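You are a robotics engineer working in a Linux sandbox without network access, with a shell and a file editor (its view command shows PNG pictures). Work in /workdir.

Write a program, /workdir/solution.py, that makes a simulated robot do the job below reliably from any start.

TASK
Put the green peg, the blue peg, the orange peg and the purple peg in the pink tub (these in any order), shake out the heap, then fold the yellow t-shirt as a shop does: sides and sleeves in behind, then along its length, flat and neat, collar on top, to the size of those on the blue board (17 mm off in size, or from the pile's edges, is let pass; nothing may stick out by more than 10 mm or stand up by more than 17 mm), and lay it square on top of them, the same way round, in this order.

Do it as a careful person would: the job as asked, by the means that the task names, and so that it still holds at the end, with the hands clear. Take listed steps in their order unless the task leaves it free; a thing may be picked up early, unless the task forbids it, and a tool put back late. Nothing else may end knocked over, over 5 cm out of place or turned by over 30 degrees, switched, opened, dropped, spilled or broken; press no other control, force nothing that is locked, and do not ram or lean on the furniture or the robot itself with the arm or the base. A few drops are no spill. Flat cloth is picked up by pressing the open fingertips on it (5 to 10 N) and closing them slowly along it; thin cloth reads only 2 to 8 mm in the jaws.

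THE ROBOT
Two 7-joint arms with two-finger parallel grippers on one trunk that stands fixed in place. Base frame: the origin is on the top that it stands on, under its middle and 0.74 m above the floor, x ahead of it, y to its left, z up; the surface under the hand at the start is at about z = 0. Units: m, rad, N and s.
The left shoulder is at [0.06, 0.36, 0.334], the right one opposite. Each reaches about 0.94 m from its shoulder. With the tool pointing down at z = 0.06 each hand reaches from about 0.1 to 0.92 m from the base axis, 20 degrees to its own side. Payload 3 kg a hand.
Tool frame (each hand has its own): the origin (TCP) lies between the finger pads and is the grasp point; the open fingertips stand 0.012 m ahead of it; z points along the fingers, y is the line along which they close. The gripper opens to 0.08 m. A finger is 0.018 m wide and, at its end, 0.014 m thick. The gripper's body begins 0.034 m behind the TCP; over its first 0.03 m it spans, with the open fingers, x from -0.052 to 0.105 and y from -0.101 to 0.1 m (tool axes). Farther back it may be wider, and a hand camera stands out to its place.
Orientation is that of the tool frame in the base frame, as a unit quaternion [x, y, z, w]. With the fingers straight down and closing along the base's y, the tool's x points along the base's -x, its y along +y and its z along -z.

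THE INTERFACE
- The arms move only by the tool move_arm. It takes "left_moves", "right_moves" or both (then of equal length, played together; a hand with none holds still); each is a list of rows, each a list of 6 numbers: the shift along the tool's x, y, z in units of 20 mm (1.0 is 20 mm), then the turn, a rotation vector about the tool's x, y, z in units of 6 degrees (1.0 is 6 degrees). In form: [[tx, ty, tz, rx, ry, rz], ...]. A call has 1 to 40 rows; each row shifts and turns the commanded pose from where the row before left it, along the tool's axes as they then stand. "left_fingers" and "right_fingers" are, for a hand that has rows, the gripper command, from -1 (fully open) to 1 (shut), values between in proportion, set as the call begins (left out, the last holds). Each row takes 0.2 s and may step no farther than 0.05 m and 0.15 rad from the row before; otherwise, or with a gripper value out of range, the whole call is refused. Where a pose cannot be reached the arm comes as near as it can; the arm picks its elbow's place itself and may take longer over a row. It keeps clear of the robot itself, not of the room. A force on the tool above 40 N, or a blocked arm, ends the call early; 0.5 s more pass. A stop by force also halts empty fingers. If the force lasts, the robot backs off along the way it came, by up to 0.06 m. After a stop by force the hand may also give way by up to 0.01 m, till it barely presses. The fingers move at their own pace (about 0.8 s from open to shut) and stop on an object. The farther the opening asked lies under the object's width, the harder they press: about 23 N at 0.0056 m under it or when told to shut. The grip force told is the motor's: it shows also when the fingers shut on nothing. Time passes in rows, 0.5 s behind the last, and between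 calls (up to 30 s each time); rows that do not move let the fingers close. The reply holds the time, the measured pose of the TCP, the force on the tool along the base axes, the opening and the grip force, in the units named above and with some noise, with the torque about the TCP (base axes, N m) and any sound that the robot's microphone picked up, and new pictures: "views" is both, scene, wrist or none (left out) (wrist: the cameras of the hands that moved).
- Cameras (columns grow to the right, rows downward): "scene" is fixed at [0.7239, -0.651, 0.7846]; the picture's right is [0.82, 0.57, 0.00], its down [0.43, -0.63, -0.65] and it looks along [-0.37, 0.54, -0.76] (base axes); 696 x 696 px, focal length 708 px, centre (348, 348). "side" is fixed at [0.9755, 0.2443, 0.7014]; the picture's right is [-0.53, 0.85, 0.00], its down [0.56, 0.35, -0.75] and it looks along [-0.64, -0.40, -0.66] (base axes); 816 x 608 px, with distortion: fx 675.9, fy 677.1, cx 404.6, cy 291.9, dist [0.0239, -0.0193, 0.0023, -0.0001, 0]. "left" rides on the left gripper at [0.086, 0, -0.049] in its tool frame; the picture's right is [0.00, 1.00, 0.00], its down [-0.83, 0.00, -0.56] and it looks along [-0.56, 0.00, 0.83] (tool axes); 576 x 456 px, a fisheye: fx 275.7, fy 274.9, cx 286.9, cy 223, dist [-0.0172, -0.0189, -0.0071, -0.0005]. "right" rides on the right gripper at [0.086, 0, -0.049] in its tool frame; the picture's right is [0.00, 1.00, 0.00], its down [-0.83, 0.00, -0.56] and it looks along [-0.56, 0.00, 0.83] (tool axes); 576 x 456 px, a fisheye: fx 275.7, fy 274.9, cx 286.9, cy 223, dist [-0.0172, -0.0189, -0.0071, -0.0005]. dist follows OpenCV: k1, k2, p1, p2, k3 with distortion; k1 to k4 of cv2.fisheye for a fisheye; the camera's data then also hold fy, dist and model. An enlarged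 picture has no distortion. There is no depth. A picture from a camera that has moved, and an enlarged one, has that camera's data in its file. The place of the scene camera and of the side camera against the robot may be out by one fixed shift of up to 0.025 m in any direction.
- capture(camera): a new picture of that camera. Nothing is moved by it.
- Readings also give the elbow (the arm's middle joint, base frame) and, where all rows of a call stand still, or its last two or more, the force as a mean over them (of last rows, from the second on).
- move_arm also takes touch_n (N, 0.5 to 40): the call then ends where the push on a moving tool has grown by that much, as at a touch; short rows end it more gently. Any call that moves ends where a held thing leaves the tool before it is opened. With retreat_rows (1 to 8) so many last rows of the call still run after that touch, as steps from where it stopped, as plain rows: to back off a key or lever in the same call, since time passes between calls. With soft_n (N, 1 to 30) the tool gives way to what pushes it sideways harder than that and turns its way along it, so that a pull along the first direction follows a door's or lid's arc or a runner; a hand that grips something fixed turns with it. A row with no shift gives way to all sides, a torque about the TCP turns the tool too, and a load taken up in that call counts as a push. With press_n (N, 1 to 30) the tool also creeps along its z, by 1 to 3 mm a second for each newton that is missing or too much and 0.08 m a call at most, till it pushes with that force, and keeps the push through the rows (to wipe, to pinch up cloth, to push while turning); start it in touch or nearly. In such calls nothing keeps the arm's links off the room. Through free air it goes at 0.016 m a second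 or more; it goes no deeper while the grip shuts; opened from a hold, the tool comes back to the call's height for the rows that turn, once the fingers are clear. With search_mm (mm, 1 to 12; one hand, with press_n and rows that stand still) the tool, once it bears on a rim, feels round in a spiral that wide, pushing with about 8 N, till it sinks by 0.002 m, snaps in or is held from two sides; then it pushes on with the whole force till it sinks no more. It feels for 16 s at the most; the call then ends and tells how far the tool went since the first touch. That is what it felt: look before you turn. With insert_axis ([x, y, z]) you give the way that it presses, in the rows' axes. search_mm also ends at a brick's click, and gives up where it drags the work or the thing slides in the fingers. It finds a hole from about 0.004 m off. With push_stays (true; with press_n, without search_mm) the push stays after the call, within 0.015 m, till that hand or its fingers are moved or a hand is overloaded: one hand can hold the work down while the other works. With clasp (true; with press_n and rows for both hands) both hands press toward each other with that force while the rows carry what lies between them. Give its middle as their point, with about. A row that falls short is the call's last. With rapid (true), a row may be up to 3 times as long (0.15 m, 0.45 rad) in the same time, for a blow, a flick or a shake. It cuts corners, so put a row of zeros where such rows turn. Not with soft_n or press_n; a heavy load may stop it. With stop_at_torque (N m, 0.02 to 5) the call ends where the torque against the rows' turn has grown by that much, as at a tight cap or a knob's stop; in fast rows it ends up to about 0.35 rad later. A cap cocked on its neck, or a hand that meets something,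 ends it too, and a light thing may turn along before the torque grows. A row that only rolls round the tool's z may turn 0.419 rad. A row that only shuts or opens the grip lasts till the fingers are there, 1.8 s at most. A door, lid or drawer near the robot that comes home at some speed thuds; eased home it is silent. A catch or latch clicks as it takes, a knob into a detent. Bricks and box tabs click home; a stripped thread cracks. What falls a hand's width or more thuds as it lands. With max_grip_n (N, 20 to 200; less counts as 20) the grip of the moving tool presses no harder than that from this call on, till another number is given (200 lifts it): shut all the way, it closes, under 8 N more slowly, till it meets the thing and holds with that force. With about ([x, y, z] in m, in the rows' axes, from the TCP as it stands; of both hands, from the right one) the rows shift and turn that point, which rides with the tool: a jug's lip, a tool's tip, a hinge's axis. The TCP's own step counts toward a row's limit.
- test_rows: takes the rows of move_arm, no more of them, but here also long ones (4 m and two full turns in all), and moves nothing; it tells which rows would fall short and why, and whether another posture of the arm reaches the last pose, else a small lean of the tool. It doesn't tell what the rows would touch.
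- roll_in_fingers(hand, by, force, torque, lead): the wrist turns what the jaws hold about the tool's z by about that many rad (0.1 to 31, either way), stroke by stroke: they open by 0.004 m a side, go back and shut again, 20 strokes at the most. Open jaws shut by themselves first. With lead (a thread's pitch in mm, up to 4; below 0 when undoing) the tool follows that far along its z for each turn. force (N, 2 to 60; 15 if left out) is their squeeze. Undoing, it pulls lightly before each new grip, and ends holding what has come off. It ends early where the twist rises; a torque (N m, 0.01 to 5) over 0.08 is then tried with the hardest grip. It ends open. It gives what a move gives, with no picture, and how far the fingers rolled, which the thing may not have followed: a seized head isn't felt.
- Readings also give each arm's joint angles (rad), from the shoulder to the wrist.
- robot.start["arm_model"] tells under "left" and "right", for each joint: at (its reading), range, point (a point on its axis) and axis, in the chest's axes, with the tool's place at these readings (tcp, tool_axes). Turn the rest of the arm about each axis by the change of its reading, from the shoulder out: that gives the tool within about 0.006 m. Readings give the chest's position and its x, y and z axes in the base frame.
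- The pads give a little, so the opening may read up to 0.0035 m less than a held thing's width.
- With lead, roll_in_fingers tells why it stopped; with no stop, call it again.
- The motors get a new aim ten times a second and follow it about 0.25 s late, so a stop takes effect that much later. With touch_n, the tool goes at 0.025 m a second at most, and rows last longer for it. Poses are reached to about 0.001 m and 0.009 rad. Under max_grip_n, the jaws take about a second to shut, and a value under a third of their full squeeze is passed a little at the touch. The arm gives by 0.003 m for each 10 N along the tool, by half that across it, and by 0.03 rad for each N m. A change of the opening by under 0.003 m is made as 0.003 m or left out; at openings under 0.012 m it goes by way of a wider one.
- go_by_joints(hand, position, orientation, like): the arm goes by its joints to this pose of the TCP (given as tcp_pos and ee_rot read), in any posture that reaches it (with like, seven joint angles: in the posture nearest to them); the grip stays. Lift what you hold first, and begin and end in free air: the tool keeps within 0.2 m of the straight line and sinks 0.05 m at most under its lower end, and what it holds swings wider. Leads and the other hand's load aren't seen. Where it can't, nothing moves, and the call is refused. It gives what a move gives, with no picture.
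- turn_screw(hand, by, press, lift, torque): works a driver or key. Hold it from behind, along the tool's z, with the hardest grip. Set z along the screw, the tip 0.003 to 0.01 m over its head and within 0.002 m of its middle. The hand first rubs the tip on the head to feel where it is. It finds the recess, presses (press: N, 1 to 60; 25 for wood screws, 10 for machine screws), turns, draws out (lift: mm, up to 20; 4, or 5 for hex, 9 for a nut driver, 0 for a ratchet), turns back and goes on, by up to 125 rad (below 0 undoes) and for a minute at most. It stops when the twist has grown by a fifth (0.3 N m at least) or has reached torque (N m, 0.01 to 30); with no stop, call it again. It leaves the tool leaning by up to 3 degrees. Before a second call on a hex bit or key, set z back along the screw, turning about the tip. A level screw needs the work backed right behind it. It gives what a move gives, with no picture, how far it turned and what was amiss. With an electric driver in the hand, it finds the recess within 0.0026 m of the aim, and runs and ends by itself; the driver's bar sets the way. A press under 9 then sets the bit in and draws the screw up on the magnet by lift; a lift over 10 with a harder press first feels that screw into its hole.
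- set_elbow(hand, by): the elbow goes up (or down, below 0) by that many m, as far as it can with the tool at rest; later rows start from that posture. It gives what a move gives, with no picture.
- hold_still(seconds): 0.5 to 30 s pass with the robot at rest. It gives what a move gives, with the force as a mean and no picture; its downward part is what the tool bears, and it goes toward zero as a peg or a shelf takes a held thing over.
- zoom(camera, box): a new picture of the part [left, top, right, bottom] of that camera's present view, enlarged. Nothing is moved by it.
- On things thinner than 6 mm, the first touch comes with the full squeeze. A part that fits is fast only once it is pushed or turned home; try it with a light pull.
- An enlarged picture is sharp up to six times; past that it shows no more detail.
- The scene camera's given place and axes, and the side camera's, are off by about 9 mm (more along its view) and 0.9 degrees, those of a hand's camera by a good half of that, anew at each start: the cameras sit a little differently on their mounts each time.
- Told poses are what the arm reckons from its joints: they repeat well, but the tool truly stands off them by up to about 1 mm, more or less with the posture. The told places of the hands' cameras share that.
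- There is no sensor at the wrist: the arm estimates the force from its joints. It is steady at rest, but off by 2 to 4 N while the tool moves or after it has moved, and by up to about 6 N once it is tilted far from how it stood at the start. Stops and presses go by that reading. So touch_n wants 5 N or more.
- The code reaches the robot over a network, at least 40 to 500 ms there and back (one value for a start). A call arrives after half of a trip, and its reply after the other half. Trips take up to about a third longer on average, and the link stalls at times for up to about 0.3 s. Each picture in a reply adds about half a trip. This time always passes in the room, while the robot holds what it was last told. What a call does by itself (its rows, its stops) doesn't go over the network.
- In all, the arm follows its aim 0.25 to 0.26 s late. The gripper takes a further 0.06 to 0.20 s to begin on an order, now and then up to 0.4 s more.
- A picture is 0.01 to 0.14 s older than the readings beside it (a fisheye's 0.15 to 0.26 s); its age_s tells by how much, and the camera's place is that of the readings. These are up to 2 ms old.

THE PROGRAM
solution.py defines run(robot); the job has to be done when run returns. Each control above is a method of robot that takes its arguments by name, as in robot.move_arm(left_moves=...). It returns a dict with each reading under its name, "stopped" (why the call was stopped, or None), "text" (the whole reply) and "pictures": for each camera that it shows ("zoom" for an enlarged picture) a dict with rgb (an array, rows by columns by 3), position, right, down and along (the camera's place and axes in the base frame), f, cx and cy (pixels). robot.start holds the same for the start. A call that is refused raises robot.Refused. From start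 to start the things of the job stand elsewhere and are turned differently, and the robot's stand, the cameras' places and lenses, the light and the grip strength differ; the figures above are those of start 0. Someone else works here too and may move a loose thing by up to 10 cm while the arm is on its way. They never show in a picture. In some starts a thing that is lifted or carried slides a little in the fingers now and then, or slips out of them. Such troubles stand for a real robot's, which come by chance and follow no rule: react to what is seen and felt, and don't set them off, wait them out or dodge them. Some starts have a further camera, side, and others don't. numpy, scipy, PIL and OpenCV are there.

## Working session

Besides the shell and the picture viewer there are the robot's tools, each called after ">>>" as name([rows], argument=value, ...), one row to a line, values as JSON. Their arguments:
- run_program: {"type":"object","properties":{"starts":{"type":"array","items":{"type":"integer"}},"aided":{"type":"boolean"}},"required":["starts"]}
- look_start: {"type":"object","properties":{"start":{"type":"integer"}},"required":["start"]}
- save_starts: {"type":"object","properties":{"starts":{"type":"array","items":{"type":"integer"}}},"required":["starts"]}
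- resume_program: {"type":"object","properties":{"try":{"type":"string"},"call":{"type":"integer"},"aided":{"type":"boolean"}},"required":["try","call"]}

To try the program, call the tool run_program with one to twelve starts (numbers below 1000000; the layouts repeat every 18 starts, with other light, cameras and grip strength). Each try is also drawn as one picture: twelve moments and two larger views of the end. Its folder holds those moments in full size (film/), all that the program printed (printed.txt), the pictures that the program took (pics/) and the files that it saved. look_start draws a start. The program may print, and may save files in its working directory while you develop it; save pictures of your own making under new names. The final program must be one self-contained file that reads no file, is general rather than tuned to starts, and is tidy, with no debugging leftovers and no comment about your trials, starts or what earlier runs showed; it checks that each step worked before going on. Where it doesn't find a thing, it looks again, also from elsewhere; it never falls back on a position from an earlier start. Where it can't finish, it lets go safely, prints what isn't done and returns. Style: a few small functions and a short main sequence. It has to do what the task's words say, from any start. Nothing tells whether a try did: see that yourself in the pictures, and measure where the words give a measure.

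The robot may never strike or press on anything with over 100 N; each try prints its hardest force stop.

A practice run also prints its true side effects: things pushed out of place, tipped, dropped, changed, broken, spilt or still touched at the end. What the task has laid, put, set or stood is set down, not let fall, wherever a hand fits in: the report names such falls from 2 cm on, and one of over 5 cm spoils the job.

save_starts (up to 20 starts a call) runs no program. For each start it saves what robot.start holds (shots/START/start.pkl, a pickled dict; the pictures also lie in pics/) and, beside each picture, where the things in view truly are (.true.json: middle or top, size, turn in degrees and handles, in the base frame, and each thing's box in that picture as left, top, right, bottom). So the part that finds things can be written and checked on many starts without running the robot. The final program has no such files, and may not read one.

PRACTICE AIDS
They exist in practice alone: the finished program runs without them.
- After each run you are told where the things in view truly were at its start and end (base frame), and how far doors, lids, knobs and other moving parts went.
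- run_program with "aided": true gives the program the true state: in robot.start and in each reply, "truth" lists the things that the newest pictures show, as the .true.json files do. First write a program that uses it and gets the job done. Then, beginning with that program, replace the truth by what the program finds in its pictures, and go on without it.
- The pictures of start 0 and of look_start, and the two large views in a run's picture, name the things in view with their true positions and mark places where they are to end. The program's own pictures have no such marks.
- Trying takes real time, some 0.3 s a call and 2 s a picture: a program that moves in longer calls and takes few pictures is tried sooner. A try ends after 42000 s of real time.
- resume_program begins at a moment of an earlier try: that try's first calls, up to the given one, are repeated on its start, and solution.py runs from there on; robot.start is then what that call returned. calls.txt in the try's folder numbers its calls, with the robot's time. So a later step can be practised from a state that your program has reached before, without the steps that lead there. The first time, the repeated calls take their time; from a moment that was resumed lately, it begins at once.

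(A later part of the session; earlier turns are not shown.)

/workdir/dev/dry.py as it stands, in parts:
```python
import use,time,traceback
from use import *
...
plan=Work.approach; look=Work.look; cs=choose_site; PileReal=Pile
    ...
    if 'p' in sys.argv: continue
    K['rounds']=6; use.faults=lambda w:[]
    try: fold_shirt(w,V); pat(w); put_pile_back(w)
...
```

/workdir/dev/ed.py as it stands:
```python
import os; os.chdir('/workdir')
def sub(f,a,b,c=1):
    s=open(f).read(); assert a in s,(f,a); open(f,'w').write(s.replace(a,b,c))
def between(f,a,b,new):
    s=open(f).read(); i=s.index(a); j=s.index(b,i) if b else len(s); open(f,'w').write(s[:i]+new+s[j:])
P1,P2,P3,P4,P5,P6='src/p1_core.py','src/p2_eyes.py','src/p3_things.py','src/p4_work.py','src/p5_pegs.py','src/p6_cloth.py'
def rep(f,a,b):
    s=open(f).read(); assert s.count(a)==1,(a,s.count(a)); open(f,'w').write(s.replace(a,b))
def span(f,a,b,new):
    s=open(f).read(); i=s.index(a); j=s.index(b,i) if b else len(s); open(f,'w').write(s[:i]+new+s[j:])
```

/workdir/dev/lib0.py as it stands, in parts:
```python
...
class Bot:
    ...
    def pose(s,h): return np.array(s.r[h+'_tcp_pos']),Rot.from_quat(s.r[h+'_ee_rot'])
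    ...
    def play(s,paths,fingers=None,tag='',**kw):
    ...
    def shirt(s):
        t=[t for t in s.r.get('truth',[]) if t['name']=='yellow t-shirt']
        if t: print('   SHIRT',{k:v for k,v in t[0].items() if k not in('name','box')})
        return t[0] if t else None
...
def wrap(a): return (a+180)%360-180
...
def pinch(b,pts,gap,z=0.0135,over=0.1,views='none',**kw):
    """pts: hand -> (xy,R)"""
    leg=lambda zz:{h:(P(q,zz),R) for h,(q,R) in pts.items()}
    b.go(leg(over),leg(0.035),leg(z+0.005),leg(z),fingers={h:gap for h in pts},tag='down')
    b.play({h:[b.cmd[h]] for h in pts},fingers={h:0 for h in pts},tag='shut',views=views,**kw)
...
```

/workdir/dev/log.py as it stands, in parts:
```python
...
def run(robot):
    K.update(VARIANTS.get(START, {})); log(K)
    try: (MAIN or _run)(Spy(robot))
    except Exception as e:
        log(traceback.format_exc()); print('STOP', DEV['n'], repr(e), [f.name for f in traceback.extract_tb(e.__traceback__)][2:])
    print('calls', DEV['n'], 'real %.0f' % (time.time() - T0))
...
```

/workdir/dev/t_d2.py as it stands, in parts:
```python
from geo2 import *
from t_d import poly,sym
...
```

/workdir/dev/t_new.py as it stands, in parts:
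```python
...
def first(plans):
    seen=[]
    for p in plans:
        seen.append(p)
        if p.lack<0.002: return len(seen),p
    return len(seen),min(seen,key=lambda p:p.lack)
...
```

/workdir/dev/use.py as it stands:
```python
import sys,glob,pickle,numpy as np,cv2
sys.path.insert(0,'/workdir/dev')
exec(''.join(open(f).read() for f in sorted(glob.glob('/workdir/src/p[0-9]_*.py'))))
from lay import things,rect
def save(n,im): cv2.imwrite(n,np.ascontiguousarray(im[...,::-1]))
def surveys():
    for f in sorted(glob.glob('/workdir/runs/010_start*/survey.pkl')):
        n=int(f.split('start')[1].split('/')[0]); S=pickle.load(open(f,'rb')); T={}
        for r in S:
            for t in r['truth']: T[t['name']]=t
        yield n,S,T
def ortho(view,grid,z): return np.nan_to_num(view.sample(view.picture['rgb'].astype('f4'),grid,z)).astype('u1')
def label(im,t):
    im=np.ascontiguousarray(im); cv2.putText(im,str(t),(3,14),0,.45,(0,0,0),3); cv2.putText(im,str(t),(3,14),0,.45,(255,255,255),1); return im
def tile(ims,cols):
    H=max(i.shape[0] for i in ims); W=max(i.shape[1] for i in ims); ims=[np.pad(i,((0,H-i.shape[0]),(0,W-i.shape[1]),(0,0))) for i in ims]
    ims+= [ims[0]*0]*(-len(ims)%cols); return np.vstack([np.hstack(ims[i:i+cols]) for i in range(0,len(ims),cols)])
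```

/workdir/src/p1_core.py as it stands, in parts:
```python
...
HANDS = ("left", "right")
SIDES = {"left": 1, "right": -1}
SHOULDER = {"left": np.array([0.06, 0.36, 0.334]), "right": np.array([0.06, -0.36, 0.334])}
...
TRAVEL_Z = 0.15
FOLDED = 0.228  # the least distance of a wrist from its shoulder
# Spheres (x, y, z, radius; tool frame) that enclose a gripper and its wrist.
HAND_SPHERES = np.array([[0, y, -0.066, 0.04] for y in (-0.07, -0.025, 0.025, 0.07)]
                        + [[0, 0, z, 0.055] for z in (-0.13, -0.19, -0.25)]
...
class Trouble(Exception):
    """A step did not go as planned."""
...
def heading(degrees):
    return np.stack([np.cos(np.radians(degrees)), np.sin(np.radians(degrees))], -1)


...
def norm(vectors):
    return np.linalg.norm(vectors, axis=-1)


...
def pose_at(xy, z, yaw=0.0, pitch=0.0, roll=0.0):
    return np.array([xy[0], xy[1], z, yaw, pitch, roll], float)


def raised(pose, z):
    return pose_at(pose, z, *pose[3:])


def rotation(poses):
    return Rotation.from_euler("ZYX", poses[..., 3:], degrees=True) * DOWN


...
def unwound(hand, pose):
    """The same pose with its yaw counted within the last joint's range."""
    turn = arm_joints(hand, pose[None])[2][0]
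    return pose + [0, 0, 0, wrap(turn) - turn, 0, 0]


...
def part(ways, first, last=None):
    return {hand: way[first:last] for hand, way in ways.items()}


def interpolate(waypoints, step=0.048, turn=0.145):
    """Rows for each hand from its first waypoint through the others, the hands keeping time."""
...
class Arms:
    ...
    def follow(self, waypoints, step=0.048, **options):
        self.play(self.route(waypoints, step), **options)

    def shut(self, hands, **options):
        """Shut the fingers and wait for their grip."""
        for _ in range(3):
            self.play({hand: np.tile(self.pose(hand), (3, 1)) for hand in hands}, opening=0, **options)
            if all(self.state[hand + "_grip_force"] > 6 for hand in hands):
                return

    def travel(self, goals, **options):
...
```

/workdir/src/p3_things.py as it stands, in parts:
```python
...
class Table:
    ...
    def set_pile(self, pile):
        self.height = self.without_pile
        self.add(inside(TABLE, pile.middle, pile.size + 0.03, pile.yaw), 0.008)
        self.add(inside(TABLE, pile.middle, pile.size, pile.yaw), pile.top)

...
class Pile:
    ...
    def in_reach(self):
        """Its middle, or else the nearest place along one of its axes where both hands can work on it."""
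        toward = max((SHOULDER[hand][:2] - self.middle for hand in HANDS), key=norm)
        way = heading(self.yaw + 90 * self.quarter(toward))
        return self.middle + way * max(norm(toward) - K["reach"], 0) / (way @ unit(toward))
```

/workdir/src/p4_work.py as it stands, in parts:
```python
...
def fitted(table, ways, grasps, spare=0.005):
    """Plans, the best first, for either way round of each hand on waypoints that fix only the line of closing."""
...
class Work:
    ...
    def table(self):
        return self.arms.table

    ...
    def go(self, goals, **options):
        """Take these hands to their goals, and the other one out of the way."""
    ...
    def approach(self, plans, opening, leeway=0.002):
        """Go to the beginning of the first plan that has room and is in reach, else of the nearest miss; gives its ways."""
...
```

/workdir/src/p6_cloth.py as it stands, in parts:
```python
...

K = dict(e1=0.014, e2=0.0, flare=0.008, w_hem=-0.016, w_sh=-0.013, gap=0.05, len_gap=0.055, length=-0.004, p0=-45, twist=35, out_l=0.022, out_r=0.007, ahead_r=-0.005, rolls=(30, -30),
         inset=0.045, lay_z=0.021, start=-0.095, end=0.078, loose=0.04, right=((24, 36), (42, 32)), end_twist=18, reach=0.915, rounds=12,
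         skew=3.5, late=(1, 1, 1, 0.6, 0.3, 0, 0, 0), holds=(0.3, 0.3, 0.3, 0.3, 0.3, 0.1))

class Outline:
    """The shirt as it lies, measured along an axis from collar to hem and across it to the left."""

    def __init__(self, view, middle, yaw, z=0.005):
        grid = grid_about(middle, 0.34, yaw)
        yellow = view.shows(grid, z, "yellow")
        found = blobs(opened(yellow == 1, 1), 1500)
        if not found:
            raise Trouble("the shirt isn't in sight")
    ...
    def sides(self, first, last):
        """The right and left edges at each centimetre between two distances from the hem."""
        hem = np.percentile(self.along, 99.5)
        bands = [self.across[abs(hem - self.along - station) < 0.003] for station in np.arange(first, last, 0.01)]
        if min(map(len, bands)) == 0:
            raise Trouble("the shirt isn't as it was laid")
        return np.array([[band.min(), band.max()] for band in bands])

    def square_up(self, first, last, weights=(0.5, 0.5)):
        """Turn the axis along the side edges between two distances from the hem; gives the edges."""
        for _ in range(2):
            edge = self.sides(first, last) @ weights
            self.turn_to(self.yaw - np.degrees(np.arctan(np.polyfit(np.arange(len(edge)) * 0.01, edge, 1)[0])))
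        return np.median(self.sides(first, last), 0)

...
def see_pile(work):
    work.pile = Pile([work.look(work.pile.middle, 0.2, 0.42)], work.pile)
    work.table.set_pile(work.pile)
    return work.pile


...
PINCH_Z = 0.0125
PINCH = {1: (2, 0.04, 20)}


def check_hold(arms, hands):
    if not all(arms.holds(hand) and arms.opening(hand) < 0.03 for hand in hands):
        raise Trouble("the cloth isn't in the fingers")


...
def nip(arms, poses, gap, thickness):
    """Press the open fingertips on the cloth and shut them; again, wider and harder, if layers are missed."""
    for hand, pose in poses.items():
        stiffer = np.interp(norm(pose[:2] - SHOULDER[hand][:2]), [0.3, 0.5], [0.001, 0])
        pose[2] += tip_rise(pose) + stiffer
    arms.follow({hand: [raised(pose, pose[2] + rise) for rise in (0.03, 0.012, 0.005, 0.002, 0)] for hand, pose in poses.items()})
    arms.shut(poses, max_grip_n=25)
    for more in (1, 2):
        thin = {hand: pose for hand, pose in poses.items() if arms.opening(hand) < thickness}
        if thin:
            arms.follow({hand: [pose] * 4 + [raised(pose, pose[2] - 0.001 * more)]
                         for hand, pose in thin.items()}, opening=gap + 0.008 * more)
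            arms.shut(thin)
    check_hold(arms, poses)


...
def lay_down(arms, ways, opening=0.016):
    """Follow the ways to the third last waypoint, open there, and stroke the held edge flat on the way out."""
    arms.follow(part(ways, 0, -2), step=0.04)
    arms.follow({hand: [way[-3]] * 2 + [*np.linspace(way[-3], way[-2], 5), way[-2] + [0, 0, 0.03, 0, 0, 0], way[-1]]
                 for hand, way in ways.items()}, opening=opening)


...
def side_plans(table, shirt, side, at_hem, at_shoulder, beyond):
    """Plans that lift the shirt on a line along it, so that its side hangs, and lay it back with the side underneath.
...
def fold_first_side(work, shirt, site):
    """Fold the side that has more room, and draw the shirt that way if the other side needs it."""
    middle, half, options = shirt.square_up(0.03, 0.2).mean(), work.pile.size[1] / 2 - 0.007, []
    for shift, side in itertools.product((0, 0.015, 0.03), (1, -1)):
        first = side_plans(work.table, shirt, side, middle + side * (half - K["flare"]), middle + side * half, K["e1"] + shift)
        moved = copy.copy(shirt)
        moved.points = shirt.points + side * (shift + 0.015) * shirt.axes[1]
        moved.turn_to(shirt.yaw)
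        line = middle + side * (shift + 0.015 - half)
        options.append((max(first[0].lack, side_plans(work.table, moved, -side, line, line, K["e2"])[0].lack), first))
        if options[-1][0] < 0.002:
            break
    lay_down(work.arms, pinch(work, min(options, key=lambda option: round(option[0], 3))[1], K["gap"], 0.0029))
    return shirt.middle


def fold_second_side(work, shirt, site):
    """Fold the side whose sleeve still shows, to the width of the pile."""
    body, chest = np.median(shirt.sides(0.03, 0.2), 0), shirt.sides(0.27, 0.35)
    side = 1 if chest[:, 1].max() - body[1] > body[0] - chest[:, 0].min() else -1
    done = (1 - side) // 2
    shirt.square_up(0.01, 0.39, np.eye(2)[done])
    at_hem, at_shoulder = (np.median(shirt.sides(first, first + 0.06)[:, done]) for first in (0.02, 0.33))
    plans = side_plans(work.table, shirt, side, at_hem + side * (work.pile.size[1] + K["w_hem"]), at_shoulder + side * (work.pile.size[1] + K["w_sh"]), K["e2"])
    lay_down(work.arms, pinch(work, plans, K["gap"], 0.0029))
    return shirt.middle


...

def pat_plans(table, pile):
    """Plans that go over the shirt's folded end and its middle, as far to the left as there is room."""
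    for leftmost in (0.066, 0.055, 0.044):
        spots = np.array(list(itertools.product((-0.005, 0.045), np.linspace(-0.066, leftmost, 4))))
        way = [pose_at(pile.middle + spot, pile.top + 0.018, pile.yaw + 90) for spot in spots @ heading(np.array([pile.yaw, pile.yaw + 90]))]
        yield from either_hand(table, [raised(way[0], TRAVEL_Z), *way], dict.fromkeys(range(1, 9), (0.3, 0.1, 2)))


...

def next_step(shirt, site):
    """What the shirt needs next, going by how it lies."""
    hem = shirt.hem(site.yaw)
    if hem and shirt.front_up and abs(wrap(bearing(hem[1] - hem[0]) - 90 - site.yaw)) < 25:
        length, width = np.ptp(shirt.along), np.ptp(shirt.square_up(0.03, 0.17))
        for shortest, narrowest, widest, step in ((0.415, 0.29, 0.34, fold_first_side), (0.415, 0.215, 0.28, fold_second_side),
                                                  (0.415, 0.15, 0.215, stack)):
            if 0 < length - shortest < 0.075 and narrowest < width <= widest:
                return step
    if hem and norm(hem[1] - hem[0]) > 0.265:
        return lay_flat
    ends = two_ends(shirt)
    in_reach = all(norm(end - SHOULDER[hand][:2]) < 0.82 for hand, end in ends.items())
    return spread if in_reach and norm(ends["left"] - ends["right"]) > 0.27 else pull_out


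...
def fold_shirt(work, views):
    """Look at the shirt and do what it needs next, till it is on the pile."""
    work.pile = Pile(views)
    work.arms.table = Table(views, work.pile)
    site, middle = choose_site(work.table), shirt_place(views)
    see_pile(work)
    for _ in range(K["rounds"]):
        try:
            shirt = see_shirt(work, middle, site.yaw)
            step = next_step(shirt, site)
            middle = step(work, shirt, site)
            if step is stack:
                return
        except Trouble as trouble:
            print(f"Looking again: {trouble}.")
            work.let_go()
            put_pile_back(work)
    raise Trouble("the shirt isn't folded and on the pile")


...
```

>>> run_program(starts=[293,5,23,41], aided=true)

```text
start 293: the program ran to its end; ended at 69 s after 22 calls; force stops 2, the hardest at 40 N; side effects: ts board was pushed out of place; picture: runs/030_start293/film.png
truly, at the start (base frame, m): green peg middle [0.662, 0.051, 0.009], turned -7.0 degrees; tub top [0.366, -0.13, 0.004], turned 103.0 degrees; blue peg middle [0.653, 0.136, 0.009], turned 80.0 degrees; orange peg middle [0.647, 0.281, 0.009], turned 115.0 degrees; purple peg middle [0.489, 0.083, 0.009], turned 91.0 degrees; yellow t-shirt middle [0.194, -0.167, 0.032], its own corners (two of the hem, then the upper outer ends) [[0.274, -0.163, 0.001], [0.201, -0.17, 0.001], [0.144, -0.068, 0.001], [0.25, -0.244, 0.001]], the middle of its top edge [0.11, -0.145, 0.005], 21% lying open; washing basin middle [0.584, -0.163, 0.03], turned 97.0 degrees; pink tub middle [0.366, -0.13, 0.028], turned 103.0 degrees
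truly, at the end (base frame, m): green peg middle [0.662, 0.051, 0.009], turned -7.0 degrees; tub top [0.366, -0.13, 0.004], turned 103.0 degrees; blue peg middle [0.653, 0.136, 0.009], turned 80.0 degrees; orange peg middle [0.647, 0.281, 0.009], turned 115.0 degrees; purple peg middle [0.489, 0.083, 0.009], turned 91.0 degrees; yellow t-shirt middle [0.194, -0.167, 0.032], its own corners (two of the hem, then the upper outer ends) [[0.274, -0.163, 0.001], [0.201, -0.17, 0.001], [0.144, -0.068, 0.001], [0.25, -0.244, 0.001]], the middle of its top edge [0.11, -0.145, 0.005], 21% lying open; folded white t-shirt middle [0.499, 0.403, 0.039], turned 70.0 degrees; folded red t-shirt middle [0.501, 0.397, 0.018], turned 67.0 degrees; laundry board middle [0.501, 0.402, 0.004], turned 69.0 degrees
  board [0.545, 0.562] 72.0 white [-0.002, 0.004]
   -1 F -3.6 2.4 z 0.0176
  board [0.506, 0.443] 72.0 white [-0.002, 0.003]
   1 STOP stopped in row 8 (le 0.01 0.0185
  board [0.509, 0.452] 72.0 white [-0.002, 0.003]
   -1 F -3.2 2.8 z 0.0187
  board [0.471, 0.332] 72.0 white [-0.002, 0.004]
   1 STOP stopped in row 14 (l 0.079 0.0212
  board [0.501, 0.402] 69.0 white [-0.002, 0.001]
calls 22 real 332

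start 5: the program ran to its end; ended at 79 s after 29 calls; force stops 2, the hardest at 40 N; side effects: ts board was pushed out of place; picture: runs/030_start5/film.png
truly, at the start (base frame, m): green peg middle [0.662, 0.051, 0.009], turned -7.0 degrees; tub top [0.366, -0.13, 0.004], turned 103.0 degrees; blue peg middle [0.653, 0.137, 0.009], turned 80.0 degrees; orange peg middle [0.647, 0.281, 0.009], turned 115.0 degrees; purple peg middle [0.489, 0.083, 0.009], turned 91.0 degrees; yellow t-shirt middle [0.194, -0.167, 0.032], its own corners (two of the hem, then the upper outer ends) [[0.274, -0.162, 0.001], [0.201, -0.17, 0.001], [0.144, -0.068, 0.001], [0.25, -0.244, 0.001]], the middle of its top edge [0.11, -0.145, 0.005], 21% lying open; washing basin middle [0.584, -0.163, 0.03], turned 97.0 degrees; pink tub middle [0.366, -0.13, 0.028], turned 103.0 degrees
truly, at the end (base frame, m): green peg middle [0.662, 0.051, 0.009], turned -7.0 degrees; tub top [0.366, -0.13, 0.004], turned 103.0 degrees; blue peg middle [0.653, 0.137, 0.009], turned 80.0 degrees; orange peg middle [0.647, 0.281, 0.009], turned 115.0 degrees; purple peg middle [0.489, 0.083, 0.009], turned 91.0 degrees; yellow t-shirt middle [0.194, -0.167, 0.032], its own corners (two of the hem, then the upper outer ends) [[0.274, -0.162, 0.001], [0.201, -0.17, 0.001], [0.144, -0.068, 0.001], [0.25, -0.244, 0.001]], the middle of its top edge [0.11, -0.145, 0.005], 21% lying open; folded white t-shirt middle [0.53, 0.472, 0.039], turned 68.0 degrees; folded red t-shirt middle [0.532, 0.464, 0.018], turned 65.0 degrees; laundry board middle [0.535, 0.474, 0.004], turned 67.0 degrees
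  board [0.545, 0.562] 72.0 white [-0.002, 0.004]
   -1 F 0.2 0.1 z 0.0176
   -1 F -0.7 -0.3 z 0.0189
   -1 F 0.2 0.2 z 0.0216
  board [0.509, 0.446] 73.0 white [-0.001, 0.004]
   1 F -3.0 1.9 z 0.0198
   1 STOP stopped in row 4 (le 0.06 0.0205
  board [0.529, 0.499] 72.0 white [-0.002, 0.002]
   -1 F -0.7 -0.5 z 0.0174
   -1 F -0.4 -1.3 z 0.0196
   -1 F 0.4 -0.4 z 0.0212
  board [0.492, 0.383] 72.0 white [-0.002, 0.002]
   1 F -3.4 2.0 z 0.0188
   1 F -5.6 7.5 z 0.021
   1 STOP stopped in row 3 (le 0.1 0.0214
  board [0.535, 0.474] 67.0 white [-0.005, -0.002]
calls 29 real 403

start 23: the program ran to its end; ended at 76 s after 30 calls; force stops 0; side effects: none; picture: runs/030_start23/film.png
truly, at the start (base frame, m): green peg middle [0.662, 0.051, 0.009], turned -7.0 degrees; tub top [0.366, -0.13, 0.004], turned 103.0 degrees; blue peg middle [0.653, 0.137, 0.009], turned 80.0 degrees; orange peg middle [0.647, 0.281, 0.009], turned 115.0 degrees; purple peg middle [0.489, 0.083, 0.009], turned 91.0 degrees; yellow t-shirt middle [0.194, -0.167, 0.032], its own corners (two of the hem, then the upper outer ends) [[0.274, -0.162, 0.001], [0.201, -0.17, 0.001], [0.144, -0.068, 0.001], [0.25, -0.244, 0.001]], the middle of its top edge [0.11, -0.145, 0.005], 21% lying open; washing basin middle [0.584, -0.163, 0.03], turned 97.0 degrees; pink tub middle [0.366, -0.13, 0.028], turned 103.0 degrees
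truly, at the end (base frame, m): green peg middle [0.662, 0.051, 0.009], turned -7.0 degrees; tub top [0.366, -0.13, 0.004], turned 103.0 degrees; blue peg middle [0.653, 0.137, 0.009], turned 80.0 degrees; orange peg middle [0.647, 0.281, 0.009], turned 115.0 degrees; purple peg middle [0.489, 0.083, 0.009], turned 91.0 degrees; yellow t-shirt middle [0.194, -0.167, 0.032], its own corners (two of the hem, then the upper outer ends) [[0.274, -0.162, 0.001], [0.201, -0.17, 0.001], [0.144, -0.068, 0.001], [0.25, -0.244, 0.001]], the middle of its top edge [0.11, -0.145, 0.005], 21% lying open; folded white t-shirt middle [0.546, 0.563, 0.039], turned 73.0 degrees; folded red t-shirt middle [0.548, 0.559, 0.018], turned 70.0 degrees; laundry board middle [0.548, 0.559, 0.004], turned 72.0 degrees
  board [0.545, 0.562] 72.0 white [-0.002, 0.004]
   -1 F -1.2 1.7 z 0.015
   -1 F -0.1 0.2 z 0.0158
   -1 F -0.8 0.6 z 0.0157
  board [0.507, 0.437] 72.0 white [-0.002, 0.004]
   1 F -4.5 0.2 z 0.015
   1 F -3.2 0.6 z 0.015
   1 F -4.4 -0.2 z 0.0159
  board [0.547, 0.561] 72.0 white [-0.001, 0.003]
   -1 F -2.1 0.9 z 0.0152
   -1 F -1.2 1.3 z 0.0156
   -1 F -0.5 1.8 z 0.0157
  board [0.508, 0.435] 72.0 white [-0.002, 0.004]
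   1 F -2.8 -0.5 z 0.0153
   1 F -3.6 -0.6 z 0.0145
   1 F -3.2 0.9 z 0.0164
  board [0.548, 0.559] 72.0 white [-0.002, 0.004]
calls 30 real 418

start 41: the program ran to its end; ended at 76 s after 28 calls; force stops 2, the hardest at 40 N; side effects: ts board was pushed out of place; picture: runs/030_start41/film.png
truly, at the start (base frame, m): green peg middle [0.662, 0.051, 0.009], turned -7.0 degrees; tub top [0.366, -0.13, 0.004], turned 103.0 degrees; blue peg middle [0.653, 0.137, 0.009], turned 80.0 degrees; orange peg middle [0.647, 0.281, 0.009], turned 115.0 degrees; purple peg middle [0.489, 0.083, 0.009], turned 91.0 degrees; yellow t-shirt middle [0.194, -0.167, 0.032], its own corners (two of the hem, then the upper outer ends) [[0.274, -0.162, 0.001], [0.201, -0.17, 0.001], [0.144, -0.068, 0.001], [0.25, -0.244, 0.001]], the middle of its top edge [0.11, -0.145, 0.005], 21% lying open; washing basin middle [0.584, -0.163, 0.03], turned 97.0 degrees; pink tub middle [0.366, -0.13, 0.028], turned 103.0 degrees; folded white t-shirt middle [0.543, 0.566, 0.039], turned 73.0 degrees; folded red t-shirt middle [0.545, 0.562, 0.018], turned 71.0 degrees; laundry board middle [0.545, 0.562, 0.004], turned 72.0 degrees
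truly, at the end (base frame, m): green peg middle [0.662, 0.051, 0.009], turned -7.0 degrees; tub top [0.366, -0.13, 0.004], turned 103.0 degrees; blue peg middle [0.653, 0.137, 0.009], turned 80.0 degrees; orange peg middle [0.647, 0.281, 0.009], turned 115.0 degrees; purple peg middle [0.489, 0.083, 0.009], turned 91.0 degrees; yellow t-shirt middle [0.194, -0.167, 0.032], its own corners (two of the hem, then the upper outer ends) [[0.274, -0.162, 0.001], [0.201, -0.17, 0.001], [0.144, -0.068, 0.001], [0.25, -0.244, 0.001]], the middle of its top edge [0.11, -0.145, 0.005], 21% lying open; folded white t-shirt middle [0.497, 0.408, 0.039], turned 74.0 degrees; folded red t-shirt middle [0.499, 0.405, 0.018], turned 71.0 degrees; laundry board middle [0.501, 0.407, 0.004], turned 72.0 degrees
  board [0.545, 0.562] 72.0 white [-0.002, 0.004]
   -1 F -3.7 1.6 z 0.017
   -1 F -0.8 1.0 z 0.0178
   -1 F -2.2 2.1 z 0.019
  board [0.508, 0.444] 73.0 white [-0.002, 0.004]
   1 F -3.5 11.6 z 0.0194
   1 F -3.2 10.3 z 0.0191
   1 STOP stopped in row 3 (le 0.09 0.0193
  board [0.536, 0.527] 72.0 white [-0.003, 0.0]
   -1 F -1.6 1.7 z 0.0162
   -1 F -1.4 1.3 z 0.018
   -1 F -1.9 2.5 z 0.0191
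  board [0.501, 0.407] 72.0 white [-0.004, 0.001]
   1 STOP stopped in row 4 (le -0.025 0.0153
  board [0.501, 0.407] 72.0 white [-0.004, 0.001]
calls 28 real 406
```

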